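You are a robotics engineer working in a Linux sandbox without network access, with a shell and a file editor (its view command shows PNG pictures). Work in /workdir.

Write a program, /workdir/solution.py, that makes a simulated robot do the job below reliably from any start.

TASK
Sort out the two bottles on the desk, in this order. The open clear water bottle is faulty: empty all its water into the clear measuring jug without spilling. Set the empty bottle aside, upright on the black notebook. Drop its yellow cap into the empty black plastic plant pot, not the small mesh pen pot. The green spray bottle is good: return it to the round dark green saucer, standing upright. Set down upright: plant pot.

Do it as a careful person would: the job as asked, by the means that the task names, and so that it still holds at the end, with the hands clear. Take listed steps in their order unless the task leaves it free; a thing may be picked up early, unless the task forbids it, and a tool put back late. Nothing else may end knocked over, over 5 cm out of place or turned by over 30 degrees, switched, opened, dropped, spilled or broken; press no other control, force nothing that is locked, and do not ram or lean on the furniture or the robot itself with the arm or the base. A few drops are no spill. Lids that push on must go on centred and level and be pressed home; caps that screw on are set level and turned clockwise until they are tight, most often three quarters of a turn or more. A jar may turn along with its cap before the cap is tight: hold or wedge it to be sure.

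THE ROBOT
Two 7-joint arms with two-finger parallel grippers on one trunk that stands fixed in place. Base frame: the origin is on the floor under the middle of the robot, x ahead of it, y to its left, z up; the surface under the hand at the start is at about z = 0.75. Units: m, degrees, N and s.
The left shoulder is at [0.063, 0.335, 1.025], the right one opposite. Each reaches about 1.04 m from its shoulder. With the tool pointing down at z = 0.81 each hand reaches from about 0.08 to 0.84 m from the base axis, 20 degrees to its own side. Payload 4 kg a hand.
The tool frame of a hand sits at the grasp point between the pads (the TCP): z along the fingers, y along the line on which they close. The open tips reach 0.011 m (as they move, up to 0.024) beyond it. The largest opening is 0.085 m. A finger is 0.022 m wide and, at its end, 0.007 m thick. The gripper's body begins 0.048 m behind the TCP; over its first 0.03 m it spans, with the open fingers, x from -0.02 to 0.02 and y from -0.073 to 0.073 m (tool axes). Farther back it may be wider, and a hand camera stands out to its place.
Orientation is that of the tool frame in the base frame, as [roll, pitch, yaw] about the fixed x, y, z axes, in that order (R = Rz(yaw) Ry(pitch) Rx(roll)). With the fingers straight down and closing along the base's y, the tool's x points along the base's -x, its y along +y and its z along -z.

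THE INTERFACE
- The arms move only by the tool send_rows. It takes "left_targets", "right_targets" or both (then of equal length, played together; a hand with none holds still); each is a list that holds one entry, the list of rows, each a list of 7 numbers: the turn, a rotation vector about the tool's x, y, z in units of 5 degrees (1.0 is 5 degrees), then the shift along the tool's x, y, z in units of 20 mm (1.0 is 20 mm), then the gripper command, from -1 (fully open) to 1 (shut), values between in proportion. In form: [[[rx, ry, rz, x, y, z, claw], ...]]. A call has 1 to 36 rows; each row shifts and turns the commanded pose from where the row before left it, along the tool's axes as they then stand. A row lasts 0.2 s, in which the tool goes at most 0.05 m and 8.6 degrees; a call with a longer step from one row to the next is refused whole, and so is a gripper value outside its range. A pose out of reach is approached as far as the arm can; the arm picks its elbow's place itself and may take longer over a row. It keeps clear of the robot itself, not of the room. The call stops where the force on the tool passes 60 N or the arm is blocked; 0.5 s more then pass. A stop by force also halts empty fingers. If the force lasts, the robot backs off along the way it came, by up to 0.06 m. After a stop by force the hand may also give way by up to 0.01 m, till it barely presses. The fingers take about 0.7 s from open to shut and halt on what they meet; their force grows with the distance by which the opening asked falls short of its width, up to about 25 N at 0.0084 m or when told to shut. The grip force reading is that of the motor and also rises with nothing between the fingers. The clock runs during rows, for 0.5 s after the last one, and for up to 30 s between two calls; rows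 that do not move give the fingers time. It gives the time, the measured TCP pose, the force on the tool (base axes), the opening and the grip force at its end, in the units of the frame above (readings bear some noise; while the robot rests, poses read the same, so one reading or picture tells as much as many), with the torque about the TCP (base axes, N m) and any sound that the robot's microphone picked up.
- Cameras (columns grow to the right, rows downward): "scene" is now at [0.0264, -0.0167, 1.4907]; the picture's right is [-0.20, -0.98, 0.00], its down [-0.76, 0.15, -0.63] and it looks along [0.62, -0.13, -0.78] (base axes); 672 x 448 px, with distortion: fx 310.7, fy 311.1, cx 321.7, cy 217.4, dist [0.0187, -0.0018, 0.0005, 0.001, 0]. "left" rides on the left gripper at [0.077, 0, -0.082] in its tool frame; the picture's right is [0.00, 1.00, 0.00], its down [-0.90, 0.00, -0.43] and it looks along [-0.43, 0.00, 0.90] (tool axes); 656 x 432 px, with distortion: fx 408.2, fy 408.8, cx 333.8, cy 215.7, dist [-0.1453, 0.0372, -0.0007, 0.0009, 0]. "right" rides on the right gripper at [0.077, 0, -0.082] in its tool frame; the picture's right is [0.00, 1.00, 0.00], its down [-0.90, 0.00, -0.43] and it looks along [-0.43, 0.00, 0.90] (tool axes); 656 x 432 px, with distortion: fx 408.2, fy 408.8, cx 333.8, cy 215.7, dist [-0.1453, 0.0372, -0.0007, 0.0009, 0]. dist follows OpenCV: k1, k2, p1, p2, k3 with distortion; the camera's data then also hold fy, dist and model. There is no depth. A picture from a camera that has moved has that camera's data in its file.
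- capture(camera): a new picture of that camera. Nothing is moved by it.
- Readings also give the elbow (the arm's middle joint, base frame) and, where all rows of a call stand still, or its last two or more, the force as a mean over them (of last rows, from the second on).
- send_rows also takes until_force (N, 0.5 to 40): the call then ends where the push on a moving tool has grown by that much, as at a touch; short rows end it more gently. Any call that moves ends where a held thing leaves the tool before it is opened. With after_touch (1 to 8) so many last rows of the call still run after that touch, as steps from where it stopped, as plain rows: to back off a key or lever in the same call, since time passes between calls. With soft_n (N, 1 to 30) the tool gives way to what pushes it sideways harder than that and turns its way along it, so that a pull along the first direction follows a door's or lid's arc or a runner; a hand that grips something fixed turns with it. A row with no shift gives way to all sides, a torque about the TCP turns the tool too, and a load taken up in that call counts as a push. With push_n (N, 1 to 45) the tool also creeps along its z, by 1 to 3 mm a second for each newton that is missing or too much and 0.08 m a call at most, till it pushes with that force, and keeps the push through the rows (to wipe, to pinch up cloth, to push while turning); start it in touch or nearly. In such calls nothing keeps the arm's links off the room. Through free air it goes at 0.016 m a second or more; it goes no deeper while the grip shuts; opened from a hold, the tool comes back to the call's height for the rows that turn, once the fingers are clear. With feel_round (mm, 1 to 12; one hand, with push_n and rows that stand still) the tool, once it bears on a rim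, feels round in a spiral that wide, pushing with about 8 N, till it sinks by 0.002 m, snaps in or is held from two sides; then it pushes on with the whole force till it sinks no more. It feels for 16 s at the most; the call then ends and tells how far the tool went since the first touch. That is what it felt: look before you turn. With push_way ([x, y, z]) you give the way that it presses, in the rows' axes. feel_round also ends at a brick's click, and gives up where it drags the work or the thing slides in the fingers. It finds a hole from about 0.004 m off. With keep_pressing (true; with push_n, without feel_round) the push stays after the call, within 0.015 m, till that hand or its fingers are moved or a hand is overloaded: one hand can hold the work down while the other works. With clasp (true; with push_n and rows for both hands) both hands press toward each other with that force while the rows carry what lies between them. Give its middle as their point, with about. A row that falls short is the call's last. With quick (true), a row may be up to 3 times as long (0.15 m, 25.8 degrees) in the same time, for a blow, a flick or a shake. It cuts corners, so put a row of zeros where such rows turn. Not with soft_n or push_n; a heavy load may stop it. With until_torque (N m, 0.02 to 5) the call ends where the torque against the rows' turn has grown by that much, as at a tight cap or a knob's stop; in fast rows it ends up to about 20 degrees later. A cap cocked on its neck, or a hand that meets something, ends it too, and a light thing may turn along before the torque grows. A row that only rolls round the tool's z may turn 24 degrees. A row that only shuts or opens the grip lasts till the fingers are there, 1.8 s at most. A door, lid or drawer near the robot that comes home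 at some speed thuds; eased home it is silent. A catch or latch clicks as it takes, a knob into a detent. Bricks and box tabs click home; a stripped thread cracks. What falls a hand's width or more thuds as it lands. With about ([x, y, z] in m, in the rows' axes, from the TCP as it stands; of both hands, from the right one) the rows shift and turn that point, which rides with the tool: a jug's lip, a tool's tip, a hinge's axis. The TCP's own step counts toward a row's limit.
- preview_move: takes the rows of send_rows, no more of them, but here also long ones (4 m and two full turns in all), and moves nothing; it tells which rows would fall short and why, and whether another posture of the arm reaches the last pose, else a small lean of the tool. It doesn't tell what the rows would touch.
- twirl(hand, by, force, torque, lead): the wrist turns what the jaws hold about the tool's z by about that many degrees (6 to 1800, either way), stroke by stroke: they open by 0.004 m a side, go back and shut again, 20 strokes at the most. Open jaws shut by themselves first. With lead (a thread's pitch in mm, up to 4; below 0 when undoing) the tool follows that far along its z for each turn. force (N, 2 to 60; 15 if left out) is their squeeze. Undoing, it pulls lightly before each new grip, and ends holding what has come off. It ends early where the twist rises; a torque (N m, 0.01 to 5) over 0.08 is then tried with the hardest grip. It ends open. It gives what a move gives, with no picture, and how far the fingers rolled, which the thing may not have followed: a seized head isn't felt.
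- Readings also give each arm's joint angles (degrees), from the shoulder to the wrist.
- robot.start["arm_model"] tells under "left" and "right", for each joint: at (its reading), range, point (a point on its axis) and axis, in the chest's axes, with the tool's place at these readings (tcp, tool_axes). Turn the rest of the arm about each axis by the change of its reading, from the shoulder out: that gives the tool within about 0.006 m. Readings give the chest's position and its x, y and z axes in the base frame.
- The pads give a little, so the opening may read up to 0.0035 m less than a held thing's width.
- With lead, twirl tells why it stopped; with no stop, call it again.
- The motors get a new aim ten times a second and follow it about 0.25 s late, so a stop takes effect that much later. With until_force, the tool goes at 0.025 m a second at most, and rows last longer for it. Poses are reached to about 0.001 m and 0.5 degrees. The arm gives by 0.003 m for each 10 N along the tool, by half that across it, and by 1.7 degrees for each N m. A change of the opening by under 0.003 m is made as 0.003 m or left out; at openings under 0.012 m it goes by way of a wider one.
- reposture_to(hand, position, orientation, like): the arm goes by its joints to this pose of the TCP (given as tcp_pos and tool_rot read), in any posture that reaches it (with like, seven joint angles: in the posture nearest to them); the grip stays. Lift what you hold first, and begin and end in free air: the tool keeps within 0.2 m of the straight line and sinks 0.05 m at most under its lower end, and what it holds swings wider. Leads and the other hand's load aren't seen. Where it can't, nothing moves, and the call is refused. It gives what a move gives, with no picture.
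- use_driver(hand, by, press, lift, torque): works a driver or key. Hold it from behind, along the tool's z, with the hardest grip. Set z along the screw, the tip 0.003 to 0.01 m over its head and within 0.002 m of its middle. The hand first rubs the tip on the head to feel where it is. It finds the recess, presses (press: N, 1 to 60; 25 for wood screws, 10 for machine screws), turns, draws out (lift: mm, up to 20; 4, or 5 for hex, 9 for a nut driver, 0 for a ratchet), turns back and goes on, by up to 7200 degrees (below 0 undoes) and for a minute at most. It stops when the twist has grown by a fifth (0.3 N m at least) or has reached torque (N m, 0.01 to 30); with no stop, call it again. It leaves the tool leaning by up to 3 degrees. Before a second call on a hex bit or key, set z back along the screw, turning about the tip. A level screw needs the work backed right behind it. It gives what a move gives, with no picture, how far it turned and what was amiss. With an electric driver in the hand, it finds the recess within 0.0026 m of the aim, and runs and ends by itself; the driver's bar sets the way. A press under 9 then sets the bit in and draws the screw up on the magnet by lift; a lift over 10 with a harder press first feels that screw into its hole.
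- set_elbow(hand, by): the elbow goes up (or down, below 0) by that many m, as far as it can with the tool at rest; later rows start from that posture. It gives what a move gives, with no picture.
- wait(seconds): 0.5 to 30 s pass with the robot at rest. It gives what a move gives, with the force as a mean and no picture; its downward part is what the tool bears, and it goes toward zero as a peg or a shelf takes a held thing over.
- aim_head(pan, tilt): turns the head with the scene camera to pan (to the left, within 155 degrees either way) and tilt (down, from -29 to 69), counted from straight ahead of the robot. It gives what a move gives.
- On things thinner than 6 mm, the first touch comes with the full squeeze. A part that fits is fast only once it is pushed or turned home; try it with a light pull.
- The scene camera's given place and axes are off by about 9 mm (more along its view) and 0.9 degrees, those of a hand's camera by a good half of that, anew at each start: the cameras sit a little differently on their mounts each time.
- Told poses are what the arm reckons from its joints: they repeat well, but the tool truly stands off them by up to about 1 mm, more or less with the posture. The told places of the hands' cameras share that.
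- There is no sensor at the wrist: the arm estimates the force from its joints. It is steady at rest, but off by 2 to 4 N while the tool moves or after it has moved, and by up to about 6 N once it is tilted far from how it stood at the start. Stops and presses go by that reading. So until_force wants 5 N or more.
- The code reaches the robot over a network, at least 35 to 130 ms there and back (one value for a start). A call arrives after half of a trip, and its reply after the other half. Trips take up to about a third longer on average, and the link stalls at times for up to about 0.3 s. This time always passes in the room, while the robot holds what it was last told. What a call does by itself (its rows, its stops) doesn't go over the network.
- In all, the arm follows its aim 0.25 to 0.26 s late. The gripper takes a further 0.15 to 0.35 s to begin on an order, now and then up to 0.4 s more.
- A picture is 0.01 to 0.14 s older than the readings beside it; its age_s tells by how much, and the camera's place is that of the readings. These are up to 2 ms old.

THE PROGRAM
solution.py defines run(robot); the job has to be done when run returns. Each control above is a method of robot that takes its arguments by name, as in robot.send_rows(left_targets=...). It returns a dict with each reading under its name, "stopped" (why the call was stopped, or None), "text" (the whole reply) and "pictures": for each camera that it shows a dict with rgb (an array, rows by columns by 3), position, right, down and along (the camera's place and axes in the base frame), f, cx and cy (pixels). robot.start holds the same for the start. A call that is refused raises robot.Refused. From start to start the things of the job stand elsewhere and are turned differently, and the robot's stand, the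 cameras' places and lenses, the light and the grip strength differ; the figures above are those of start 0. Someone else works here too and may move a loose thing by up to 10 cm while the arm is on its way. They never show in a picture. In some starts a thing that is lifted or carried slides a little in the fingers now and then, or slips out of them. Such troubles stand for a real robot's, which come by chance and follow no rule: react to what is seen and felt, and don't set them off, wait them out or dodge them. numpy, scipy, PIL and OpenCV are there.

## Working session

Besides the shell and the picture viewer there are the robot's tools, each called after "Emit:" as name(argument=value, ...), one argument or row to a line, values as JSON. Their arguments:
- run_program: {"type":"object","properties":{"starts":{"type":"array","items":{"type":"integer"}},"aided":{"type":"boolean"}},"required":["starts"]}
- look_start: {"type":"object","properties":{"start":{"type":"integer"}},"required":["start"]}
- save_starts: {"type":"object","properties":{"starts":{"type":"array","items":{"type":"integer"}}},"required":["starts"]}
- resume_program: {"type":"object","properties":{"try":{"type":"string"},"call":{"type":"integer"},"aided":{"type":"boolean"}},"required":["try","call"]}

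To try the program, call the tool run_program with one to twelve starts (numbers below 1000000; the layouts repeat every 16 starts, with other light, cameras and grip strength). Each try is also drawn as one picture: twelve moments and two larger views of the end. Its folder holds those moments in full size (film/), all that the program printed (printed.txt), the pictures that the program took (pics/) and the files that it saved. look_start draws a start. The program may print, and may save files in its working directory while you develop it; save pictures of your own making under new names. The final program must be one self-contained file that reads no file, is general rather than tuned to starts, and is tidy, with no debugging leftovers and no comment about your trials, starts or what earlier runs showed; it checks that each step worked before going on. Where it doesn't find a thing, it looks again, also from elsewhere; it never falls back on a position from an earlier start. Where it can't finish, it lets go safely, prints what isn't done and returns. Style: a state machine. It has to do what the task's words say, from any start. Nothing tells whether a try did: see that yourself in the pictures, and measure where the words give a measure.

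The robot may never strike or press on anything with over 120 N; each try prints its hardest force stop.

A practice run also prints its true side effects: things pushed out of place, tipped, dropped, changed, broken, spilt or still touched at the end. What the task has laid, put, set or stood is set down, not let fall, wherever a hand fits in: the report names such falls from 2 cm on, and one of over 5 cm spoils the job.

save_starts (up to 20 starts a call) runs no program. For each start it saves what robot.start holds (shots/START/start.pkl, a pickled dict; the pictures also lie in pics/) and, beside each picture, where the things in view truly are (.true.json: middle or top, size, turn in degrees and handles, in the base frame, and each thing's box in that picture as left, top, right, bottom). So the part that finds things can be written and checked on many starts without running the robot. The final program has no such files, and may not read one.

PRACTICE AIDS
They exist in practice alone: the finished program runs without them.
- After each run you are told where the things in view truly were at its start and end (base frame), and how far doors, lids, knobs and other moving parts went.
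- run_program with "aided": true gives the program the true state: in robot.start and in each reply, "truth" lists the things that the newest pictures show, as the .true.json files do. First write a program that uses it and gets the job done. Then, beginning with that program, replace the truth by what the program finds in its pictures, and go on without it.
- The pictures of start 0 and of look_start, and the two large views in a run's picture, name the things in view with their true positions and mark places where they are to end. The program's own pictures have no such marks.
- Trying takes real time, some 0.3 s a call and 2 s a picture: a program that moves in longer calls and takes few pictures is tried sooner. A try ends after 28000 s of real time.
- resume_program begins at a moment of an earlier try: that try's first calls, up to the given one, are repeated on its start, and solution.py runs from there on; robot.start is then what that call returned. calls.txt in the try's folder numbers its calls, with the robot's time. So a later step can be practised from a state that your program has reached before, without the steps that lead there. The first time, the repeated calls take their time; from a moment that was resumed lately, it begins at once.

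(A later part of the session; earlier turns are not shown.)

Emit:
run_program(
  starts=[58,64,65,66,67,68,69,70],
  aided=true,
)

```text
start 58: the program ran to its end; ended at 284 s after 156 calls; force stops 0; side effects: none; picture: runs/017_start58/film.png
truly, at the start (base frame, m): water bottle middle [0.468, -0.079, 0.856], turned -139.0 degrees; water jug middle [0.516, 0.173, 0.822], turned 23.0 degrees; song notebook middle [0.76, 0.23, 0.756], turned -10.0 degrees; lid middle [0.57, 0.42, 0.756], turned -90.0 degrees; plastic plant pot middle [0.457, 0.4, 0.81], turned -78.0 degrees; plant mister middle [0.764, -0.422, 0.862], turned 84.0 degrees; plant saucer middle [0.478, -0.378, 0.76], turned -104.0 degrees
truly, at the end (base frame, m): water bottle middle [0.76, 0.236, 0.869], turned -63.0 degrees; water jug middle [0.516, 0.173, 0.822], turned 23.0 degrees; song notebook middle [0.76, 0.23, 0.756], turned -10.0 degrees; lid middle [0.474, 0.405, 0.76], turned -154.0 degrees; plastic plant pot middle [0.457, 0.4, 0.81], turned -78.0 degrees; plant mister middle [0.484, -0.378, 0.867], turned 150.0 degrees; plant saucer middle [0.478, -0.378, 0.76], turned -104.0 degrees; plant mister trigger middle [0.51, -0.394, 0.935], turned to -0.0 degrees (shut 0.0, open 20.0); computer mouse middle [0.75, 0.45, 0.769], turned -82.0 degrees
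truly, parts that move: plant mister trigger turns from 0 (shut) to 20 (open) degrees: -0 at the start, -0 to -0 on the way, -0 at the end; a three piano key turns from 0 (shut) to 2 (open) degrees: -0 at the start, -0 to -0 on the way, -0 at the end; g three piano key turns from 0 (shut) to 2 (open) degrees: -0 at the start, -0 to -0 on the way, -0 at the end; b three piano key turns from 0 (shut) to 2 (open) degrees: -0 at the start, -0 to -0 on the way, -0 at the end; f three piano key turns from 0 (shut) to 2 (open) degrees: -0 at the start, -0 to -0 on the way, -0 at the end; c four piano key turns from 0 (shut) to 2 (open) degrees: -0 at the start, -0 to -0 on the way, -0 at the end; e three piano key turns from 0 (shut) to 2 (open) degrees: -0 at the start, -0 to -0 on the way, -0 at the end; d four piano key turns from 0 (shut) to 2 (open) degrees: -0 at the start, -0 to -0 on the way, -0 at the end

start 64: the program ran to its end; ended at 343 s after 192 calls; force stops 0; side effects: none; picture: runs/017_start64/film.png
truly, at the start (base frame, m): water bottle middle [0.576, -0.103, 0.856], turned 54.0 degrees; water jug middle [0.526, 0.12, 0.822], turned -134.0 degrees; song notebook middle [0.76, 0.28, 0.756], turned -10.0 degrees; lid middle [0.57, 0.47, 0.756], turned -90.0 degrees; plastic plant pot middle [0.554, 0.331, 0.81], turned 122.0 degrees; plant mister middle [0.643, -0.216, 0.862], turned 16.0 degrees; plant saucer middle [0.48, -0.55, 0.76], turned -94.0 degrees; plant mister trigger middle [0.613, -0.225, 0.93], turned to -0.0 degrees (shut 0.0, open 20.0)
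truly, at the end (base frame, m): water bottle middle [0.759, 0.287, 0.869], turned 107.0 degrees; water jug middle [0.526, 0.12, 0.822], turned -134.0 degrees; song notebook middle [0.76, 0.28, 0.756], turned -10.0 degrees; lid middle [0.554, 0.331, 0.76], turned -110.0 degrees; plastic plant pot middle [0.554, 0.331, 0.81], turned 122.0 degrees; plant mister middle [0.47, -0.549, 0.867], turned 0.0 degrees; plant saucer middle [0.48, -0.55, 0.76], turned -94.0 degrees; plant mister trigger middle [0.44, -0.549, 0.935], turned to -0.0 degrees (shut 0.0, open 20.0); tambourine middle [0.755, -0.541, 0.774], turned -90.0 degrees
truly, parts that move: plant mister trigger turns from 0 (shut) to 20 (open) degrees: -0 at the start, -0 to -0 on the way, -0 at the end; f five piano key turns from 0 (shut) to 2 (open) degrees: -0 at the start, -0 to -0 on the way, -0 at the end; e five piano key turns from 0 (shut) to 2 (open) degrees: -0 at the start, -0 to -0 on the way, -0 at the end; d five piano key turns from 0 (shut) to 2 (open) degrees: -0 at the start, -0 to -0 on the way, -0 at the end; g five piano key turns from 0 (shut) to 2 (open) degrees: -0 at the start, -0 to -0 on the way, -0 at the end; a five piano key turns from 0 (shut) to 2 (open) degrees: -0 at the start, -0 to -0 on the way, -0 at the end; b five piano key turns from 0 (shut) to 2 (open) degrees: -0 at the start, -0 to -0 on the way, -0 at the end; c six piano key turns from 0 (shut) to 2 (open) degrees: -0 at the start, -0 to -0 on the way, -0 at the end
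take_cap: the left hand was stopped: stopped in row 9 (left hand): the held thing left the tool; the commanded pose is now the measured one

start 65: the program ran to its end; ended at 297 s after 173 calls; force stops 0; side effects: none; picture: runs/017_start65/film.png
truly, at the start (base frame, m): water bottle middle [0.554, -0.264, 0.856], turned -17.0 degrees; water jug middle [0.5, 0.085, 0.822], turned 83.0 degrees; song notebook middle [0.777, 0.307, 0.756], turned 26.0 degrees; lid middle [0.62, 0.47, 0.756], turned -90.0 degrees; plastic plant pot middle [0.553, 0.314, 0.81], turned -148.0 degrees; plant mister middle [0.808, -0.217, 0.862], turned -157.0 degrees; plant saucer middle [0.522, -0.545, 0.76], turned -101.0 degrees
truly, at the end (base frame, m): water bottle middle [0.784, 0.315, 0.869], turned -6.0 degrees; water jug middle [0.5, 0.085, 0.822], turned 83.0 degrees; song notebook middle [0.777, 0.307, 0.756], turned 26.0 degrees; plastic plant pot middle [0.62, 0.273, 0.81], turned -147.0 degrees; plant mister middle [0.53, -0.545, 0.867], turned 165.0 degrees; plant saucer middle [0.522, -0.545, 0.76], turned -101.0 degrees; plant mister trigger middle [0.56, -0.553, 0.935], turned to -0.0 degrees (shut 0.0, open 20.0)
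truly, parts that move: plant mister trigger turns from 0 (shut) to 20 (open) degrees: -0 at the start, -0 to -0 on the way, -0 at the end; g four piano key turns from 0 (shut) to 2 (open) degrees: -0 at the start, -0 to -0 on the way, -0 at the end; f four piano key turns from 0 (shut) to 2 (open) degrees: -0 at the start, -0 to -0 on the way, -0 at the end; a four piano key turns from 0 (shut) to 2 (open) degrees: -0 at the start, -0 to -0 on the way, -0 at the end; e four piano key turns from 0 (shut) to 2 (open) degrees: -0 at the start, -0 to -0 on the way, -0 at the end; f three piano key turns from 0 (shut) to 2 (open) degrees: -0 at the start, -0 to -0 on the way, -0 at the end; g three piano key turns from 0 (shut) to 2 (open) degrees: -0 at the start, -0 to -0 on the way, -0 at the end; e three piano key turns from 0 (shut) to 2 (open) degrees: -0 at the start, -0 to -0 on the way, -0 at the end
take_cap: the pot has moved

start 66: the program ran to its end; ended at 310 s after 185 calls; force stops 0; side effects: none; picture: runs/017_start66/film.png
truly, at the start (base frame, m): water bottle middle [0.532, -0.213, 0.856], turned -56.0 degrees; water jug middle [0.512, 0.091, 0.822], turned -119.0 degrees; song notebook middle [0.758, 0.217, 0.756], turned -103.0 degrees; lid middle [0.62, 0.42, 0.756], turned -90.0 degrees; plastic plant pot middle [0.496, 0.329, 0.81], turned -128.0 degrees; plant mister middle [0.727, -0.414, 0.862], turned -141.0 degrees; plant saucer middle [0.522, -0.594, 0.76], turned -111.0 degrees; plant mister trigger middle [0.75, -0.395, 0.93], turned to -0.0 degrees (shut 0.0, open 20.0)
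truly, at the end (base frame, m): water bottle middle [0.76, 0.214, 0.869], turned 51.0 degrees; water jug middle [0.512, 0.091, 0.822], turned -119.0 degrees; song notebook middle [0.758, 0.217, 0.756], turned -103.0 degrees; lid middle [0.496, 0.33, 0.76], turned -130.0 degrees; plastic plant pot middle [0.496, 0.329, 0.81], turned -128.0 degrees; plant mister middle [0.531, -0.584, 0.867], turned -150.0 degrees; plant saucer middle [0.522, -0.594, 0.76], turned -111.0 degrees; plant mister trigger middle [0.558, -0.569, 0.935], turned to -0.0 degrees (shut 0.0, open 20.0)
truly, parts that move: plant mister trigger turns from 0 (shut) to 20 (open) degrees: -0 at the start, -0 to -0 on the way, -0 at the end; a three piano key turns from 0 (shut) to 2 (open) degrees: -0 at the start, -0 to -0 on the way, -0 at the end; b three piano key turns from 0 (shut) to 2 (open) degrees: -0 at the start, -0 to -0 on the way, -0 at the end; g three piano key turns from 0 (shut) to 2 (open) degrees: -0 at the start, -0 to -0 on the way, -0 at the end; c four piano key turns from 0 (shut) to 2 (open) degrees: -0 at the start, -0 to -0 on the way, -0 at the end; f three piano key turns from 0 (shut) to 2 (open) degrees: -0 at the start, -0 to -0 on the way, -0 at the end; d four piano key turns from 0 (shut) to 2 (open) degrees: -0 at the start, -0 to -0 on the way, -0 at the end; e three piano key turns from 0 (shut) to 2 (open) degrees: -0 at the start, -0 to -0 on the way, -0 at the end
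take_sprayer: the right hand was stopped: stopped in row 4 (right hand): the held thing left the tool; the commanded pose is now the measured one

start 67: the program ran to its end; ended at 268 s after 158 calls; force stops 0; side effects: none; picture: runs/017_start67/film.png
truly, at the start (base frame, m): water bottle middle [0.659, -0.204, 0.856], turned -64.0 degrees; water jug middle [0.595, -0.038, 0.822], turned -5.0 degrees; song notebook middle [0.824, 0.277, 0.756], turned 68.0 degrees; lid middle [0.67, 0.42, 0.756], turned -90.0 degrees; plastic plant pot middle [0.544, 0.293, 0.81], turned 16.0 degrees; plant mister middle [0.764, -0.29, 0.862], turned 57.0 degrees; plant saucer middle [0.562, -0.444, 0.76], turned -179.0 degrees
truly, at the end (base frame, m): water bottle middle [0.826, 0.283, 0.869], turned -21.0 degrees; water jug middle [0.595, -0.038, 0.822], turned -5.0 degrees; song notebook middle [0.824, 0.277, 0.756], turned 68.0 degrees; lid middle [0.543, 0.292, 0.76], turned -136.0 degrees; plastic plant pot middle [0.544, 0.293, 0.81], turned 16.0 degrees; plant mister middle [0.552, -0.452, 0.867], turned 60.0 degrees; plant saucer middle [0.562, -0.444, 0.76], turned -179.0 degrees; plant mister trigger middle [0.537, -0.478, 0.935], turned to -0.0 degrees (shut 0.0, open 20.0)
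truly, parts that move: plant mister trigger turns from 0 (shut) to 20 (open) degrees: -0 at the start, -0 to -0 on the way, -0 at the end; f six piano key turns from 0 (shut) to 2 (open) degrees: -0 at the start, -0 to -0 on the way, -0 at the end; e six piano key turns from 0 (shut) to 2 (open) degrees: -0 at the start, -0 to -0 on the way, -0 at the end; g six piano key turns from 0 (shut) to 2 (open) degrees: -0 at the start, -0 to -0 on the way, -0 at the end; d six piano key turns from 0 (shut) to 2 (open) degrees: -0 at the start, -0 to -0 on the way, -0 at the end; f three piano key turns from 0 (shut) to 2 (open) degrees: -0 at the start, -0 to -0 on the way, -0 at the end; e three piano key turns from 0 (shut) to 2 (open) degrees: -0 at the start, -0 to -0 on the way, -0 at the end; g three piano key turns from 0 (shut) to 2 (open) degrees: -0 at the start, -0 to -0 on the way, -0 at the end

start 68: the program ran to its end; ended at 345 s after 195 calls; force stops 0; side effects: none; picture: runs/017_start68/film.png
truly, at the start (base frame, m): water bottle middle [0.457, -0.07, 0.856], turned -90.0 degrees; water jug middle [0.573, 0.068, 0.822], turned -2.0 degrees; song notebook middle [0.784, 0.233, 0.756], turned 168.0 degrees; lid middle [0.62, 0.42, 0.756], turned -90.0 degrees; plastic plant pot middle [0.513, 0.241, 0.81], turned 20.0 degrees; plant mister middle [0.765, -0.254, 0.862], turned -176.0 degrees; plant saucer middle [0.507, -0.336, 0.76], turned -4.0 degrees
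truly, at the end (base frame, m): water bottle middle [0.776, 0.24, 0.869], turned -45.0 degrees; water jug middle [0.573, 0.068, 0.822], turned -2.0 degrees; song notebook middle [0.784, 0.233, 0.756], turned 168.0 degrees; plastic plant pot middle [0.513, 0.241, 0.81], turned 20.0 degrees; plant mister middle [0.511, -0.334, 0.867], turned -165.0 degrees; plant saucer middle [0.507, -0.336, 0.76], turned -4.0 degrees; plant mister trigger middle [0.541, -0.326, 0.935], turned to -0.0 degrees (shut 0.0, open 20.0)
truly, parts that move: plant mister trigger turns from 0 (shut) to 20 (open) degrees: -0 at the start, -0 to -0 on the way, -0 at the end; g three piano key turns from 0 (shut) to 2 (open) degrees: -0 at the start, -0 to -0 on the way, -0 at the end; a three piano key turns from 0 (shut) to 2 (open) degrees: -0 at the start, -0 to -0 on the way, -0 at the end; f three piano key turns from 0 (shut) to 2 (open) degrees: -0 at the start, -0 to -0 on the way, -0 at the end; b three piano key turns from 0 (shut) to 2 (open) degrees: -0 at the start, -0 to -0 on the way, -0 at the end; e three piano key turns from 0 (shut) to 2 (open) degrees: -0 at the start, -0 to -0 on the way, -0 at the end; c four piano key turns from 0 (shut) to 2 (open) degrees: -0 at the start, -0 to -0 on the way, -0 at the end; d three piano key turns from 0 (shut) to 2 (open) degrees: -0 at the start, -0 to -0 on the way, -0 at the end
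drop_cap: the left hand was stopped: stopped in row 8 (left hand): the held thing left the tool; the commanded pose is now the measured one
drop_cap: the cap is not seen in the pot

start 69: the program ran to its end; ended at 264 s after 156 calls; force stops 0; side effects: none; picture: runs/017_start69/film.png
truly, at the start (base frame, m): water bottle middle [0.569, -0.227, 0.856], turned 141.0 degrees; water jug middle [0.493, 0.09, 0.822], turned -60.0 degrees; song notebook middle [0.714, 0.303, 0.756], turned -5.0 degrees; lid middle [0.57, 0.47, 0.756], turned -90.0 degrees; plastic plant pot middle [0.469, 0.356, 0.81], turned 108.0 degrees; plant mister middle [0.664, -0.346, 0.862], turned 35.0 degrees; plant saucer middle [0.499, -0.57, 0.76], turned 110.0 degrees; plant mister trigger middle [0.639, -0.363, 0.93], turned to -0.0 degrees (shut 0.0, open 20.0)
truly, at the end (base frame, m): water bottle middle [0.719, 0.31, 0.869], turned 134.0 degrees; water jug middle [0.493, 0.09, 0.822], turned -60.0 degrees; song notebook middle [0.714, 0.303, 0.756], turned -5.0 degrees; lid middle [0.468, 0.354, 0.76], turned -129.0 degrees; plastic plant pot middle [0.469, 0.356, 0.81], turned 108.0 degrees; plant mister middle [0.493, -0.568, 0.867], turned 30.0 degrees; plant saucer middle [0.499, -0.57, 0.76], turned 110.0 degrees; plant mister trigger middle [0.467, -0.583, 0.935], turned to -0.0 degrees (shut 0.0, open 20.0); computer mouse middle [0.75, 0.5, 0.769], turned -82.0 degrees
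truly, parts that move: plant mister trigger turns from 0 (shut) to 20 (open) degrees: -0 at the start, -0 to -0 on the way, -0 at the end; a four piano key turns from 0 (shut) to 2 (open) degrees: -0 at the start, -0 to -0 on the way, -0 at the end; b four piano key turns from 0 (shut) to 2 (open) degrees: -0 at the start, -0 to -0 on the way, -0 at the end; g four piano key turns from 0 (shut) to 2 (open) degrees: -0 at the start, -0 to -0 on the way, -0 at the end; c five piano key turns from 0 (shut) to 2 (open) degrees: -0 at the start, -0 to -0 on the way, -0 at the end; g six piano key turns from 0 (shut) to 2 (open) degrees: -0 at the start, -0 to -0 on the way, -0 at the end; f six piano key turns from 0 (shut) to 2 (open) degrees: -0 at the start, -0 to -0 on the way, -0 at the end; a six piano key turns from 0 (shut) to 2 (open) degrees: -0 at the start, -0 to -0 on the way, -0 at the end

start 70: the program ran to its end; ended at 273 s after 159 calls; force stops 0; side effects: none; picture: runs/017_start70/film.png
truly, at the start (base frame, m): water bottle middle [0.598, -0.265, 0.856], turned 83.0 degrees; water jug middle [0.555, 0.136, 0.822], turned 109.0 degrees; song notebook middle [0.86, 0.28, 0.756], turned -10.0 degrees; plastic plant pot middle [0.54, 0.393, 0.81], turned -111.0 degrees; plant mister middle [0.752, -0.295, 0.862], turned 0.0 degrees; plant saucer middle [0.622, -0.476, 0.76], turned 106.0 degrees
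truly, at the end (base frame, m): water bottle middle [0.861, 0.286, 0.869], turned 148.0 degrees; water jug middle [0.555, 0.136, 0.822], turned 109.0 degrees; song notebook middle [0.86, 0.28, 0.756], turned -10.0 degrees; lid middle [0.541, 0.393, 0.76], turned -132.0 degrees; plastic plant pot middle [0.54, 0.393, 0.81], turned -111.0 degrees; plant mister middle [0.612, -0.471, 0.867], turned -15.0 degrees; plant saucer middle [0.622, -0.476, 0.76], turned 106.0 degrees; plant mister trigger middle [0.583, -0.463, 0.935], turned to -0.0 degrees (shut 0.0, open 20.0)
truly, parts that move: plant mister trigger turns from 0 (shut) to 20 (open) degrees: -0 at the start, -0 to -0 on the way, -0 at the end; g three piano key turns from 0 (shut) to 2 (open) degrees: -0 at the start, -0 to -0 on the way, -0 at the end; a three piano key turns from 0 (shut) to 2 (open) degrees: -0 at the start, -0 to -0 on the way, -0 at the end; f three piano key turns from 0 (shut) to 2 (open) degrees: -0 at the start, -0 to -0 on the way, -0 at the end; b three piano key turns from 0 (shut) to 2 (open) degrees: -0 at the start, -0 to -0 on the way, -0 at the end; e three piano key turns from 0 (shut) to 2 (open) degrees: -0 at the start, -0 to -0 on the way, -0 at the end; c four piano key turns from 0 (shut) to 2 (open) degrees: -0 at the start, -0 to -0 on the way, -0 at the end; d three piano key turns from 0 (shut) to 2 (open) degrees: -0 at the start, -0 to -0 on the way, -0 at the end
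```

```bash
cd /workdir && python3 tools/brief.py 017 | cut -c1-220 | head -120
```

```text
===== 017_start58 real 705 
   low pot 99 note 92 sauc 105 mug 70 tamb 87 spra 82 bott 71 jug 75 cap 84 bott* 88 m_bo 107 m_ju 73 jug** 81 m_po 61 m_mu 74 note* 77 cap** 109 pot** 87 spra* 63 m_sp 80 m_ta 112 sauc* 110
===== 017_start64 real 823 
   take_cap .8967] [-24  38 -14  81  10  61 -32] gap 0.0 16.8 F [1.5, 0.2, 0.4] stopped in row 9 (left hand): the held thing left the tool; the commanded pose is now the measured one
   take_cap !! take_cap: the left hand was stopped: stopped in row 9 (left hand): the held thing left the tool; the commanded pose is now the measured one
   low pot 92 note 87 sauc 78 mug 65 tamb 97 spra 71 bott 73 jug 69 cap 106 bott* 84 m_mu 53 m_sp 106 m_bo 46 m_ju 78 jug** 78 m_po 82 note* 88 cap** 109 pot** 92 spra* 82 sauc* 106
===== 017_start65 real 756 
   take_cap CHANGE plastic plant pot [0.553, 0.314, 0.81] -> [0.62, 0.273, 0.81] tilt 0 yaw -147.0
   take_cap has_moved pot 0.77 [ 68. -44.] MOVED
   take_cap !! take_cap: the pot has moved
   low pot 82 note 85 sauc 93 mug 71 tamb 102 spra 71 bott 72 jug 77 cap 106 bott* 86 m_bo 33 m_ju 88 jug** 92 m_po 73 m_mu 72 note* 96 cap** 108 pot** 91 spra* 72 m_sp 97 sauc* 91
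===== 017_start66 real 771 
   take_sprayer 069] [ -2  43  30  56 -39  77  69] gap 0.0 31.0 F [0.1, 0.6, -2.2] stopped in row 4 (right hand): the held thing left the tool; the commanded pose is now the measured one
   take_sprayer !! take_sprayer: the right hand was stopped: stopped in row 4 (right hand): the held thing left the tool; the commanded pose is now the measured one
   low pot 102 note 93 sauc 82 mug 73 tamb 81 spra 71 bott 75 jug 70 cap 84 bott* 88 m_bo 76 m_ju 78 jug** 79 m_po 77 m_mu 86 note* 84 cap** 109 pot** 91 spra* 76 m_ta 126 m_sp 112 sauc* 104
===== 017_start67 real 700 
   plan [(-10, 25), (-10, 25), ((-10, 25), 0), (-75, 0), (-75, 0), -45, -45] ease 0.50
   take_bottle has_moved jug 0.54 [ 4. 16.]
   low pot 98 note 75 sauc 106 mug 67 tamb 90 spra 74 bott 68 jug 77 cap 99 bott* 83 m_sp 108 m_bo 66 m_ju 54 jug** 87 m_po 38 m_mu 87 note* 97 cap** 105 pot** 91 spra* 72 sauc* 109
===== 017_start68 real 876 
   pour CHANGE water bottle [0.526, 0.178, 0.973] -> [0.518, 0.183, 1.036] tilt 1 yaw -30.0 inhand [-11.   0.  -7.] tilt 0
   stand_bottle CHANGE water bottle [0.518, 0.183, 1.036] -> [0.77, 0.234, 0.991] tilt 2 yaw -45.0 inhand [-11.   0.  -6.] tilt 0
   stand_bottle CHANGE water bottle [0.77, 0.234, 0.991] -> [0.77, 0.232, 0.945] tilt 1 yaw -45.0 inhand [-11.   1.  -7.] tilt 0
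   stand_bottle CHANGE water bottle [0.77, 0.232, 0.945] -> [0.771, 0.233, 0.899] tilt 1 yaw -45.0 inhand [-10.   1.  -6.] tilt 0
   drop_cap   84  50  88 144] gap 0.0 20.9 F [1.1, 0.3, -1.7] stopped in row 8 (left hand): the held thing left the tool; the commanded pose is now the measured one {'heard': 'thud'}
   drop_cap !! drop_cap: the left hand was stopped: stopped in row 8 (left hand): the held thing left the tool; the commanded pose is now the measured one
   plan [(-100, 66), (-100, 66), ((-100, 66), 0), -140] ease 0.31
   drop_cap CHANGE lid [0.551, 0.321, 0.756] -> [0.514, 0.24, 0.973] tilt 156 yaw -59.0 inhand [-0.  0. -0.] tilt 24
   drop_cap CHANGE lid [0.514, 0.24, 0.973] -> [0.513, 0.241, 0.913] tilt 156 yaw -59.0 inhand [-0.  0. -1.] tilt 24
   drop_cap CHANGE lid [0.513, 0.241, 0.912] -> [0.514, 0.24, 0.852] tilt 156 yaw -59.0 inhand [-0. -0. -0.] tilt 24
   drop_cap cap_in_pot False [(array([  0.516,   0.241,   0.006, -28.043,   0.   ,   0.   ]), 0.4352202731069647)]
   drop_cap !! drop_cap: the cap is not seen in the pot
   survey find cap 3 0.83/0.88/0.30 NONE
   stand_sprayer CHANGE plant mister [0.765, -0.254, 0.862] -> [0.52, -0.337, 0.869] tilt 0 yaw -165.0 inhand [11. -0. 31.] tilt 0
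   stand_sprayer as_held sprayer [(array([0.004, 0.008, 0.061]), 0.3548038952045431), (array([ 0.012,  0.031, -1.451]), 0.7021684105832416)] CHANGED
   low pot 90 note 94 sauc 109 mug 70 tamb 85 spra 66 bott 73 jug 72 cap 83 bott* 81 m_bo 71 m_ju 77 jug** 76 m_po 97 m_mu 83 note* 104 cap** 106 pot** 94 spra* 80 m_sp 108 sauc* 103
===== 017_start69 real 704 
   pour find jug 2 0.56 [0.485 0.104 0.75 ] yaw 0 err [-0. -0.  1.] dyaw 59
   survey find sprayer 3 0.58/0.36/0.31/0.35 [ 0.5   -0.561  0.755] yaw 43 err [-2.  2.  1.] dyaw 13
   low pot 102 note 99 sauc 86 mug 73 tamb 90 spra 57 bott 73 jug 74 cap 93 bott* 84 m_sp 97 m_bo 65 m_ju 53 jug** 56 m_mu 62 m_po 108 note* 102 cap** 107 pot** 83 spra* 64 m_ta 108 sauc* 105
===== 017_start70 real 698 
   low pot 101 note 86 sauc 96 mug 70 tamb 97 spra 69 bott 68 jug 75 cap 90 bott* 85 m_sp 99 m_bo 69 jug** 83 m_po 61 m_ju 84 m_mu 90 note* 103 cap** 103 pot** 84 spra* 80 m_ta 90 sauc* 111
```

```bash
cd /workdir && grep -n "state\|!!\|cap\|CHANGE" runs/017_start68/log.txt | grep -v "capture" | cut -c1-220 | sed -n 1,80p
```

```text
1:== state survey 0
18:  find cap 3 1.01/0.68 [0.621 0.419 0.75 ] yaw -65 err [ 1. -1.  0.]
19:== state take_bottle 60
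51:== state pour 158
55:  CHANGE water bottle [0.457, -0.07, 0.856] -> [0.525, 0.183, 1.04] tilt 1 yaw -40.0 inhand [-4. -0. -2.] tilt 0
65:  CHANGE water bottle [0.525, 0.182, 1.04] -> [0.526, 0.179, 0.973] tilt 60 yaw -15.0 inhand [-4.  1. -4.] tilt 60
78:  CHANGE water bottle [0.526, 0.178, 0.973] -> [0.518, 0.183, 1.036] tilt 1 yaw -30.0 inhand [-11.   0.  -7.] tilt 0
82:== state stand_bottle 369
86:  CHANGE water bottle [0.518, 0.183, 1.036] -> [0.77, 0.234, 0.991] tilt 2 yaw -45.0 inhand [-11.   0.  -6.] tilt 0
93:  CHANGE water bottle [0.77, 0.234, 0.991] -> [0.77, 0.232, 0.945] tilt 1 yaw -45.0 inhand [-11.   1.  -7.] tilt 0
100:  CHANGE water bottle [0.77, 0.232, 0.945] -> [0.771, 0.233, 0.899] tilt 1 yaw -45.0 inhand [-10.   1.  -6.] tilt 0
120:== state survey 460
125:  CHANGE water bottle [0.771, 0.233, 0.899] -> [0.776, 0.24, 0.869] tilt 0 yaw -45.0 
137:  find cap 3 1.12/0.67 [0.62  0.419 0.75 ] yaw 1 err [-0. -1.  0.]
138:== state take_cap 494
143:  find cap 1 1.09/0.57 [0.619 0.419 0.75 ] yaw 7 err [-1. -1.  0.]
163:  find cap 1 1.12/0.58 [0.619 0.419 0.75 ] yaw 11 err [-1. -1.  0.]
167:== state drop_cap 564
169:!! drop_cap: the left hand was stopped: stopped in row 8 (left hand): the held thing left the tool; the commanded pose is now the measured one
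170:== state recover 569
174:== state survey 575
178:  CHANGE lid [0.62, 0.42, 0.756] -> [0.551, 0.321, 0.756] tilt 180 yaw -19.0 
190:  find cap 3 1.03/0.60 [0.552 0.317 0.75 ] yaw 3 err [ 1. -4.  0.]
191:== state take_cap 609
195:  find cap 1 1.08/0.54 [0.551 0.32  0.75 ] yaw -6 err [ 0. -1.  0.]
216:  find cap 1 1.06/0.57 [0.552 0.32  0.75 ] yaw -7 err [ 1. -1.  0.]
220:== state drop_cap 669
222:  CHANGE lid [0.551, 0.321, 0.756] -> [0.514, 0.24, 0.973] tilt 156 yaw -59.0 inhand [-0.  0. -0.] tilt 24
227:  CHANGE lid [0.514, 0.24, 0.973] -> [0.513, 0.241, 0.913] tilt 156 yaw -59.0 inhand [-0.  0. -1.] tilt 24
234:  CHANGE lid [0.513, 0.241, 0.912] -> [0.514, 0.24, 0.852] tilt 156 yaw -59.0 inhand [-0. -0. -0.] tilt 24
243:  CHANGE lid [0.514, 0.24, 0.853] -> [0.513, 0.239, 0.76] tilt 180 yaw -64.0 
245:  cap_in_pot False [(array([  0.516,   0.241,   0.006, -28.043,   0.   ,   0.   ]), 0.4352202731069647)]
246:!! drop_cap: the cap is not seen in the pot
247:== state recover 712
250:== state survey 714
264:  find cap 3 0.83/0.88/0.30 NONE
268:  cap_in_pot True [(array([ 0.514,  0.236,  0.006, 27.142,  0.   ,  0.   ]), 0.9217236098985225)]
269:== state survey 755
282:== state take_sprayer 768
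304:== state stand_sprayer 811
308:  CHANGE plant mister [0.765, -0.254, 0.862] -> [0.52, -0.337, 0.869] tilt 0 yaw -165.0 inhand [11. -0. 31.] tilt 0
319:  as_held sprayer [(array([0.004, 0.008, 0.061]), 0.3548038952045431), (array([ 0.012,  0.031, -1.451]), 0.7021684105832416)] CHANGED
325:== state survey 860
328:  CHANGE plant mister [0.52, -0.338, 0.87] -> [0.511, -0.334, 0.867] tilt 0 yaw -165.0 
```

```bash
cd /workdir && cat src/10_geom.py src/20_plan.py src/50_ways.py
```

```text
# ---------------------------------------------------------------- geometry

def heading(yaw):
    """The level unit vector at that bearing."""
    yaw = np.radians(yaw)
    return np.stack([np.cos(yaw), np.sin(yaw), np.zeros_like(yaw)], axis=-1)


def bearing(vector):
    return float(np.degrees(np.arctan2(vector[1], vector[0])))


def apart(a, b):
    """The level distance between two points."""
    return float(np.hypot(a[0] - b[0], a[1] - b[1]))


def at_height(point, height):
    return np.array([point[0], point[1], height])


def angle_between(a, b):
    cosine = a @ b / (np.linalg.norm(a) * np.linalg.norm(b))
    return float(np.degrees(np.arccos(np.clip(cosine, -1, 1))))


def turn(axis, angle):
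    return Rotation.from_rotvec(np.asarray(axis) * np.radians(angle)).as_matrix()


def tool_axes(yaw, dip, flipped=False):
    """Fingers along a bearing, dipping below the level, with level jaws.

    The hand's camera is underneath, or on top if flipped.
    """
    z = np.cos(np.radians(dip)) * heading(yaw) - np.sin(np.radians(dip)) * UP
    y = heading(yaw + (-90 if flipped else 90))
    return np.column_stack([np.cross(y, z), y, z])


def between(start, end, step, turn_step):
    """Evenly spaced poses after start up to end; both may be stacks of poses."""
    (p0, r0), (p1, r1) = start, end
    twist = Rotation.from_matrix(np.swapaxes(r0, -1, -2) @ r1).as_rotvec()
    count = max(np.linalg.norm(p1 - p0, axis=-1).max() / step,
                np.degrees(np.linalg.norm(twist, axis=-1).max()) / turn_step)
    count = max(1, int(np.ceil(count)))
    return [(p0 + (p1 - p0) * share, r0 @ Rotation.from_rotvec(twist * share).as_matrix())
            for share in np.arange(1, count + 1) / count]


def raised(pose, height):
    return pose[0] + height * UP, pose[1]


def backed(pose, distance):
    """The pose drawn back along the fingers."""
    return pose[0] - distance * pose[1][:, 2], pose[1]


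def placed(balls, position, axes):
    """Balls (x, y, z, radius) of a frame, in the base frame; takes stacks of poses."""
    centres = position[..., None, :] + balls[:, :3] @ np.swapaxes(axes, -1, -2)
    radii = np.broadcast_to(balls[:, 3:], centres.shape[:-1] + (1,))
    return np.concatenate([centres, radii], axis=-1)


# ---------------------------------------------------------------- planning

CAMERA_PLACE = np.array([0.077, 0.0, -0.082])
CAMERA_LEAN = 25.5
FULL_GAP = 0.085


def fingertip(gap):
    """How far the tips reach beyond the TCP at that opening."""
    return 0.024 - 0.013 * (gap / FULL_GAP) ** 2


def hand_balls(gap):
    """The gripper with its camera as balls in the tool frame."""
    balls = [(0.081, 0, -0.097, 0.021), (0.063, 0, -0.153, 0.02), (-0.043, 0, -0.1, 0.023)]
    balls += [(0, 0, -depth, 0.042) for depth in (0.12, 0.16, 0.2, 0.24)]
    for side in (-1, 1):
        balls += [(0, side * (gap / 2 + 0.004), 0.004, 0.011),
                  (0, side * (gap / 2 + 0.012), -0.028, 0.02),
                  (0, side * (0.04 + gap / 6), -0.07, 0.021),
                  (0, side * 0.018, -0.072, 0.024),
                  (0.063, side * 0.03, -0.153, 0.02)]
    return np.array(balls, float)


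class ArmModel:
    """An arm's kinematics, for many postures at once."""

    COMFORT = np.radians([15, 12, 15, 5, 15, 10, 15])   # wanted slack to each joint's ends

    def __init__(self, model, chest):
        self.zero = np.radians(model["at"])
        self.low, self.high = np.radians(model["range"]).T
        self.low[3] = np.radians(8)     # a straight elbow is singular
        self.axes = np.array(model["axis"], float)
        self.axes /= np.linalg.norm(self.axes, axis=1, keepdims=True)
        self.skew = np.cross(np.eye(3), self.axes[:, None])
        points = np.vstack([model["point"], model["tcp"]]) + chest
        self.base, self.links = points[0], np.diff(points, axis=0)
        self.tool = Rotation.from_matrix(np.transpose(model["tool_axes"])).as_matrix()

    def forward(self, q):
        """The tool's position and axes, and each joint's point and axis."""
        angle = (q - self.zero)[..., None, None]
        turns = np.eye(3) + np.sin(angle) * self.skew + (1 - np.cos(angle)) * (self.skew @ self.skew)
        points, axes = np.empty(q.shape + (3,)), np.empty(q.shape + (3,))
        at, frame = self.base, np.eye(3)
        for joint in range(7):
            frame = frame @ turns[:, joint]
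            points[:, joint], axes[:, joint] = at, frame @ self.axes[joint]
            at = at + frame @ self.links[joint]
        return at, frame @ self.tool, points, axes

    def follow(self, q, position, axes, rounds=2, damping=0.01):
        """Goes to a pose by the least joint motion, as the arm does; also tells the miss."""
        for _ in range(rounds):
            at, frame, points, joint_axes = self.forward(q)
            twist = Rotation.from_matrix(axes @ np.swapaxes(frame, 1, 2)).as_rotvec()
            error = np.hstack([position - at, twist])
            columns = np.concatenate([np.cross(joint_axes, at[:, None] - points), joint_axes], axis=2)
            normal = np.swapaxes(columns, 1, 2) @ columns + damping ** 2 * np.eye(6)
            change = (columns @ np.linalg.solve(normal, error[..., None]))[..., 0]
            change /= np.maximum(1, np.abs(change).max(axis=1, keepdims=True) / 0.5)
            q = np.clip(q + change, self.low, self.high)
        return q, np.linalg.norm(error, axis=1)

    def postures(self, poses, near, seeds):
        """Assorted postures that reach the poses, each with the number of its pose."""
        which = np.repeat(np.arange(len(poses)), seeds)
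        q = np.random.default_rng(0).uniform(0.85 * self.low, 0.85 * self.high, (len(which), 7))
        q[::3] = near + 0.4 * (q[::3] - near)
        q[::seeds] = near
        position, axes = (np.array(part)[which] for part in zip(*poses))
        q, miss = self.follow(q, position, axes, rounds=30, damping=0.03)
        return q[miss < 0.001], which[miss < 0.001]

    def slack(self, q):
        """How far the tightest joint is from its end, 1 being comfortable."""
        return (np.minimum(q - self.low, self.high - q) / self.COMFORT).min(axis=1)

    @staticmethod
    def link_balls(points):
        """Upper arm, forearm and wrist as balls."""
        shoulder, elbow, wrist = points[:, 1:2], points[:, 3:4], points[:, 5:6]
        share = np.linspace(0.25, 1, 4)[:, None]
        centres = np.concatenate([shoulder + share * (elbow - shoulder), elbow + share * (wrist - elbow)], axis=1)
        return np.concatenate([centres, np.full(centres.shape[:2] + (1,), 0.055)], axis=2)


@dataclass
class Space:
    """What a moving arm has to keep clear of, and the shape of its hand."""
    columns: np.ndarray         # upright cylinders: x, y, radius, top
    others: np.ndarray          # balls of the robot's other arm
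    hand: np.ndarray            # balls in the tool frame
    load: np.ndarray            # balls of the held thing in the tool frame
    floor: float = CLUTTER_TOP
    wanted: float = 0.025       # the clearance that counts as comfortable

    BOUNDS = np.array([[-0.3, -0.9], [1.0, 0.9]])
    TRUNK = np.array([[0.0, 0.0, 0.08, 1.6]])

    @staticmethod
    def _from_columns(balls, columns):
        offset = balls[:, :, None, :2] - columns[:, :2]
        across = np.hypot(offset[..., 0], offset[..., 1]) - columns[:, 2]
        above = balls[:, :, None, 2] - columns[:, 3]
        distance = np.where((across > 0) & (above > 0), np.hypot(across, above), np.maximum(across, above))
        return (distance - balls[:, :, None, 3]).min(axis=(1, 2), initial=1.0)

    def room(self, position, axes, points):
        """The least clearance of each posture, 1 being comfortable."""
        hand, links = placed(self.hand, position, axes), ArmModel.link_balls(points)
        near = np.concatenate([hand, placed(self.load, position, axes)], axis=1)
        close = np.minimum(self._from_columns(near, self.columns),
                           (hand[..., 2] - hand[..., 3]).min(axis=1) - self.floor + self.wanted / 2)
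        coarse = np.concatenate([links, near[:, ::3]], axis=1)
        gaps = np.linalg.norm(coarse[:, :, None, :3] - self.others[:, :3], axis=3)
        wide = np.min([(gaps - coarse[:, :, None, 3] - self.others[:, 3]).min(axis=(1, 2)) - 0.02,
                       self._from_columns(links, self.columns),
                       self._from_columns(coarse, self.TRUNK),
                       links[..., 2].min(axis=1) - 0.055 - CLUTTER_TOP,
                       (coarse[..., :2] - self.BOUNDS[0]).min(axis=(1, 2)),
                       (self.BOUNDS[1] - coarse[..., :2]).min(axis=(1, 2))], axis=0)
        return np.minimum(close / self.wanted, wide / 0.06)

    def lift_needed(self, pose, margin):
        """How far the pose has to rise to pass above everything, floor included."""
        balls = placed(np.vstack([self.hand, self.load]), *pose)
        reach = balls[:, 3:] + margin
        across = np.linalg.norm(balls[:, None, :2] - self.columns[:, :2], axis=2) - self.columns[:, 2]
        rise = self.columns[:, 3] + np.sqrt(np.maximum(reach ** 2 - np.maximum(across, 0) ** 2, 0))
        over = np.where(across < reach, rise, -np.inf).max(axis=1, initial=-np.inf)
        return float((np.maximum(over, self.floor + balls[:, 3]) - balls[:, 2]).max())


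@dataclass
class Way:
    """One way to do a stage: the poses to pass, and how unwelcome it is."""
    poses: list
    cost: float = 0.0
    label: object = None

    def same(self, other):
        return self.label == other.label


class Search:
    """Beam search through stages of ways, played on the arm's model."""

    WIDTH = 48

    def __init__(self, arm, q):
        self.arm = arm
        self.q = q[None]
        self.ease = np.ones(1)      # the least slack or clearance met so far
        self.cost = np.zeros(1)
        self.story = [[]]           # (way, posture at its end) for each stage

    def swing(self, ways, space, seeds=40):
        """A stage in which the joints go straight to any posture at a way's only pose."""
        start = self.q[0]
        q, which = self.arm.postures([way.poses[0] for way in ways], start, seeds)
        ease = self.arm.slack(q)
        if len(q):
            for share in np.linspace(0, 1, 13)[1:]:
                ease = np.minimum(ease, space.room(*self.arm.forward(start + share * (q - start))[:3]))
        travel = np.abs(q - start).max(axis=1, initial=0)
        return self._keep(ways, np.zeros(len(q), int), which, q, ease, 0.08 * travel, len(q))

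    def glide(self, ways, space, onward=None):
        """A stage of straight tool moves; onward(last way, way) says which may follow which."""
        pairs = [(parent, number) for parent, story in enumerate(self.story) for number, way in enumerate(ways)
                 if onward is None or onward(story[-1][0], way)]
        parents, which = np.array(pairs, int).reshape(-1, 2).T
        q, ease, travel = self.q[parents], np.ones(len(pairs)), np.zeros(len(pairs))
        pose = self.arm.forward(q)[:2]
        for key in zip(*(way.poses for way in ways)) if pairs else ():
            end = tuple(np.array(part)[which] for part in zip(*key))
            for position, axes in between(pose, end, 0.04, 10):
                moved, _ = self.arm.follow(q, position, axes)
                at, frame, points, _ = self.arm.forward(moved)
                jump = np.abs(moved - q).max(axis=1)
                astray = np.linalg.norm(at - position, axis=1) + 0.1 * np.abs(frame - axes).max(axis=(1, 2))
                ease = np.min([ease, self.arm.slack(moved), space.room(at, frame, points),
                               2 - astray / 0.002, 3 - jump / 0.25], axis=0)
                q, travel = moved, travel + jump
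            pose = end
        return self._keep(ways, parents, which, q, ease, 0.02 * travel, self.WIDTH)

    def _keep(self, ways, parents, which, q, ease, cost, width):
        ease = np.minimum(ease, self.ease[parents])
        cost = cost + self.cost[parents] + np.array([way.cost for way in ways])[which]
        order = np.argsort(cost - ease)
        order = order[ease[order] > 0.05]
        _, first = np.unique(np.c_[which[order], np.round(q[order] / 0.35)], axis=0, return_index=True)
        order = order[np.sort(first)[:width]]
        if not len(order):
            raise Setback("there is no clear way for the arm")
        self.story = [self.story[parents[i]] + [(ways[which[i]], q[i])] for i in order]
        self.q, self.ease, self.cost = q[order], ease[order], cost[order]
        return self

    def split(self, kind):
        """One search for each kind of first way, the most promising first."""
        kinds = [kind(story[0][0]) for story in self.story]
        for chosen in dict.fromkeys(kinds):
            part, rows = copy(self), [row for row, each in enumerate(kinds) if each == chosen]
            part.story = [self.story[row] for row in rows]
            part.q, part.ease, part.cost = self.q[rows], self.ease[rows], self.cost[rows]
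            yield part

    @property
    def merit(self):
        return self.ease[0] - self.cost[0]

    @property
    def first(self):
        """The best story's first way, and the posture at its end."""
        return self.story[0][0]
# ---------------------------------------------------------------- ways to do the steps

POUR_TILTS = (0, 30, 50, 60, 70, 80, 90, 100, 110, 120, 130)
DRY_TILTS = 4                   # so many of them come before any water runs
HIGH_LEVEL = DESK + JUG_HEIGHT + 0.04      # a thing carried at this level passes over the jug
EASY_REACH = {"bottle": np.array([0.62, 0.25, HIGH_LEVEL]), "sprayer": np.array([0.62, -0.3, HIGH_LEVEL])}
HOVER = 0.035                   # a held thing waits this high over its place
SAG = 0.048                     # the spray bottle passes this high: it may sag, or drop clear of the fingers
NO_BALLS = np.zeros((0, 4))

SHAPES = {      # things that get carried, as balls in their own frames
    "bottle": np.array([(0, 0, z, r) for z, r in ((0.02, 0.036), (0.055, 0.034), (0.09, 0.034), (0.125, 0.033),
                                                  (0.16, 0.024), (0.185, 0.016), (0.203, 0.016))]),
    "cap": np.array([(0, 0, 0.007, 0.016)]),
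    "sprayer": np.array([(0, 0, 0.04, 0.042), (0, 0, 0.09, 0.038), (0, 0, 0.14, 0.025),
                         (0.015, 0, 0.2, 0.028), (-0.035, 0, 0.195, 0.032)]),
}
COLUMNS = {     # things that stay, as cylinders along their own x: place, radius, height
    "jug": [(0, JUG_RADIUS + 0.003, JUG_HEIGHT), (-0.056, 0.016, JUG_HEIGHT), (0.083, 0.022, 0.135)],
    "pot": [(0, POT_RADIUS + 0.002, POT_HEIGHT)],
    "mug": [(0, 0.075, 0.095)],
    "tambourine": [(0, 0.105, 0.048)],
}

FALLEN_GRIPS = {    # height on the thing, its half widths there, the fingers' opening, the hand's rolls and leans
    "bottle": [(0.09, (0.031, 0.031), FULL_GAP, (0, -20, 20), (28, 16)),
               (0.199, (0.015, 0.015), 0.056, (0, -20, 20), (30, 50, 10, -10))],
    "sprayer": [(0.078, (0.04, 0.025), FULL_GAP, (0, -12, 12), (28, 18, 9))],
}


def columns_of(name, thing):
    """A thing as upright cylinders: x, y, radius, top."""
    if name in SHAPES:
        return [(x, y, radius, z + radius) for x, y, z, radius in placed(SHAPES[name], thing.foot, thing.axes)]
    return [(*(thing.foot + place * thing.axes[:, 0])[:2], radius, thing.foot[2] + height)
            for place, radius, height in COLUMNS.get(name, ())]


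@dataclass
class Hold:
    """A thing in the fingers: its foot and axes in the tool frame, and the gap that it makes."""
    name: str
    foot: np.ndarray
    axes: np.ndarray
    gap: float
    opening: float              # of the fingers as they come and go
    doubted: bool = False       # a step has failed with this hold

    @classmethod
    def of(cls, name, thing, pose, gap, opening=FULL_GAP):
        position, axes = pose
        return cls(name, axes.T @ (thing.foot - position), axes.T @ thing.axes, gap, opening)

    def thing(self, pose):
        return Thing(pose[0] + pose[1] @ self.foot, pose[1] @ self.axes)

    def balls(self):
        return placed(SHAPES[self.name], self.foot, self.axes)

    def at_level(self, pose, foot_level):
        """The pose, raised or lowered till the thing's foot is at that level."""
        return raised(pose, foot_level - self.thing(pose).foot[2])

    def tool_pose(self, point, jaw_yaw, height=0.0, lean=np.eye(3)):
        """The tool pose that has the thing's axis, at that height above its foot, at the point.

        The thing is upright with the tool's y on the bearing jaw_yaw, and is then turned by lean.
        """
        upright = self.axes.T
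        axes = lean @ turn(UP, jaw_yaw - bearing(upright[:, 1])) @ upright
        return point - axes @ (self.foot + height * self.axes[:, 2]), axes


@dataclass
class Grasp(Way):
    """A way by a lookout and a poised pose to a grip. Labels that differ just in their first item share a hold."""
    hold: Hold = None


def sighting(target, axes, distance):
    """The pose with these axes from which the hand's camera has the target in its middle."""
    return target - axes @ (CAMERA_PLACE + distance * turn((0, 1, 0), -CAMERA_LEAN)[:, 2]), axes


def view_ways(target, yaws, pitches, distances, blockers):
    """Poses from which the hand's camera looks at the target and the desk round it, past the blockers."""
    ways, spots = [], at_height(target, DESK) + lathe((0, 0.07), (target[2] - DESK, 0.06), sides=8)
    for yaw, pitch, distance in product(yaws, pitches, distances):
        eye = target - distance * tool_axes(yaw, pitch)[:, 2]
        rays, offsets = spots - eye, blockers[:, None, :3] - eye
        shares = np.clip((offsets * rays).sum(axis=2) / (rays ** 2).sum(axis=1), 0, 1)
        aside = np.linalg.norm(offsets - shares[..., None] * rays, axis=2) - blockers[:, 3:]
        hidden = ramp(aside.min(axis=0), 0.03, 0).mean()
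        cost = (distance - distances[0]) + 0.002 * abs(pitch - pitches[0]) + 2 * hidden
        ways += [Way([sighting(target, tool_axes(yaw, pitch - CAMERA_LEAN, True), distance)], cost),
                 Way([sighting(target, tool_axes(yaw, pitch + CAMERA_LEAN), distance)], cost + 0.15)]
    return ways


def bottle_grasps(bottle):
    """Round the bottle's label from the side, the camera on top."""
    ways = []
    for yaw, (dip, height, short) in product(range(-115, 41, 5), ((25, 0.085, 0.006), (32, 0.092, 0.009))):
        grip = (bottle.at(height) - short * heading(yaw), tool_axes(yaw, dip, True))
        poses = [sighting(bottle.at(0.11), tool_axes(yaw, 38, True), 0.34), raised(backed(grip, 0.05), 0.085), grip]
        ways.append(Grasp(poses, 0.02 * (dip - 25), (yaw, dip), Hold.of("bottle", Thing(bottle.foot), grip, 0.0615)))
    return ways


def cap_grasps(cap):
    """Round the cap from above, the tips just off the surface."""
    ways = []
    for yaw, dip in product(range(-180, 180, 20), (90, 78, 102, 66, 114)):
        axes = tool_axes(yaw, dip, True)
        grip = (cap.at(0.0025 + 0.011 * abs(axes[2, 0])) - fingertip(2 * CAP_RADIUS) * axes[:, 2], axes)
        ways.append(Grasp([sighting(cap.foot, axes, 0.37), backed(grip, 0.07), grip], 0.008 * abs(dip - 90), (yaw, dip),
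                          Hold.of("cap", cap, grip, 0.0315, 0.06)))
    return ways


def sprayer_grasps(sprayer):
    """By the sides of the spray head, well behind the trigger; a head taken askew turns into the jaws."""
    ways = []
    for askew, end, dip, flipped in product((0, -12, 12, -24, 24, -35, 35), (0, 180), (90, 70, 50), (True, False)):
        seated = Thing(sprayer.foot, turn(UP, askew) @ sprayer.axes)
        axes = tool_axes(bearing(seated.axes[:, 0]) + end, dip, flipped)
        grip = (sprayer.at(0.206) + 0.002 * sprayer.axes[:, 0] - 0.003 * axes[:, 2], axes)
        ways.append(Grasp([sighting(sprayer.at(0.18), axes, 0.28), backed(grip, 0.06), grip],
                          0.015 * abs(askew) + 0.002 * (90 - dip), (askew, end, dip, flipped),
                          Hold.of("sprayer", seated, grip, 0.024)))
    return ways


def fallen_grasps(name, thing):
    """Across a bottle that lies on its side; the hand's lean becomes its dip once the bottle stands."""
    ways = []
    for height, half_widths, opening, rolls, leans in FALLEN_GRIPS[name]:
        for roll, lean, flipped in product(rolls, leans, (True, False)):
            if flipped or lean <= 10:
                axes, looking = (turn(thing.axes[:, 2], roll) @ tool_axes(bearing(thing.axes[:, 2]), 90 + each, flipped)
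                                 for each in (lean, -12 if flipped else 12))
                _, across, deep = np.linalg.norm(axes.T @ thing.axes[:, :2] * half_widths, axis=1)
                grip = (thing.at(height) - max(0.002, deep - 0.028 + 0.00025 * lean) * axes[:, 2], axes)
                ways.append(Grasp([sighting(thing.at(0.11), looking, 0.34), backed(grip, 0.08), grip],
                                  0.2 * (not flipped) + 0.006 * abs(roll) + 0.003 * abs(lean - leans[0]),
                                  (roll, height, lean, flipped), Hold.of(name, thing, grip, 2 * across, opening)))
    return ways


def lifts(hold, grip, foot_level):
    """Ways up from the grip; a fallen bottle is righted in the air, where the hand has room to turn."""
    thing = hold.thing(grip)
    if thing.upright:
        return [Way([hold.at_level(grip, foot_level)], label=0)]
    hinge, tilt = heading(bearing(thing.axes[:, 2]) - 90), angle_between(thing.axes[:, 2], UP)

    def pose(twist, share):
        axes = turn(UP, twist * ramp(share, 0, 0.7)) @ turn(hinge, tilt * ramp(share, 0.4, 1)) @ grip[1]
        return hold.at_level((grip[0] + share * (EASY_REACH[hold.name] - grip[0]), axes), HIGH_LEVEL)

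    return [Way([pose(twist, share) for share in np.linspace(0, 1, 7)], 0.001 * abs(twist), twist)
            for twist in range(-210, 211, 30)]


def pours(hold, jug, space):
    """Ways to tip the bottle over the jug, its lip as low as the hand allows."""
    ways = []
    for jaw_yaw, side in product(range(-210, 1, 15), (0, 180)):
        toward, poses = heading(jaw_yaw + side), []
        for tilt in POUR_TILTS:
            lip = jug.at(JUG_HEIGHT + 0.03) - np.interp(tilt, (0, 50), (0.12, 0.02)) * toward
            pose = hold.tool_pose(lip, jaw_yaw, BOTTLE_HEIGHT, turn(np.cross(UP, toward), tilt))
            poses.append(raised(pose, max(0.0, space.lift_needed(pose, space.wanted))))
        poses[0] = hold.at_level(poses[0], HIGH_LEVEL)
        fall = hold.thing(poses[POUR_TILTS.index(90)]).at(BOTTLE_HEIGHT)[2] - DESK - JUG_HEIGHT
        ways.append(Way(poses, 3 * fall, (jaw_yaw, side)))
    return ways


def set_downs(hold, spot, route=()):
    """Ways to stand the held thing on a spot: along the route, hovering, down, and the hand drawn off and up."""
    ways = []
    for jaw_yaw in range(-180, 180, 15):
        poses = [hold.tool_pose(foot, jaw_yaw) for foot in (*route, spot + HOVER * UP, spot)]
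        off = backed(poses[-1], 0.085)
        ways.append(Way([*poses, off, raised(off, max(0.03, DESK + 0.25 - off[0][2]))], label=jaw_yaw))
    return ways


def cap_drops(pot):
    """Ways to hold the cap over the pot, then just inside its mouth, and then to look in from above."""
    ways = []
    for yaw in range(-180, 180, 20):
        inside = (pot.at(POT_HEIGHT + 0.005), tool_axes(yaw, 90, True))
        ways.append(Way([raised(inside, 0.12), inside, raised(inside, 0.18)], label=yaw))
    return ways


def labelled(ways, label):
    return next(way for way in ways if way.label == label)


def stretch(ways, steps):
    """The ways, cut down to a slice of their poses."""
    return [replace(way, poses=way.poses[steps]) for way in ways]
```

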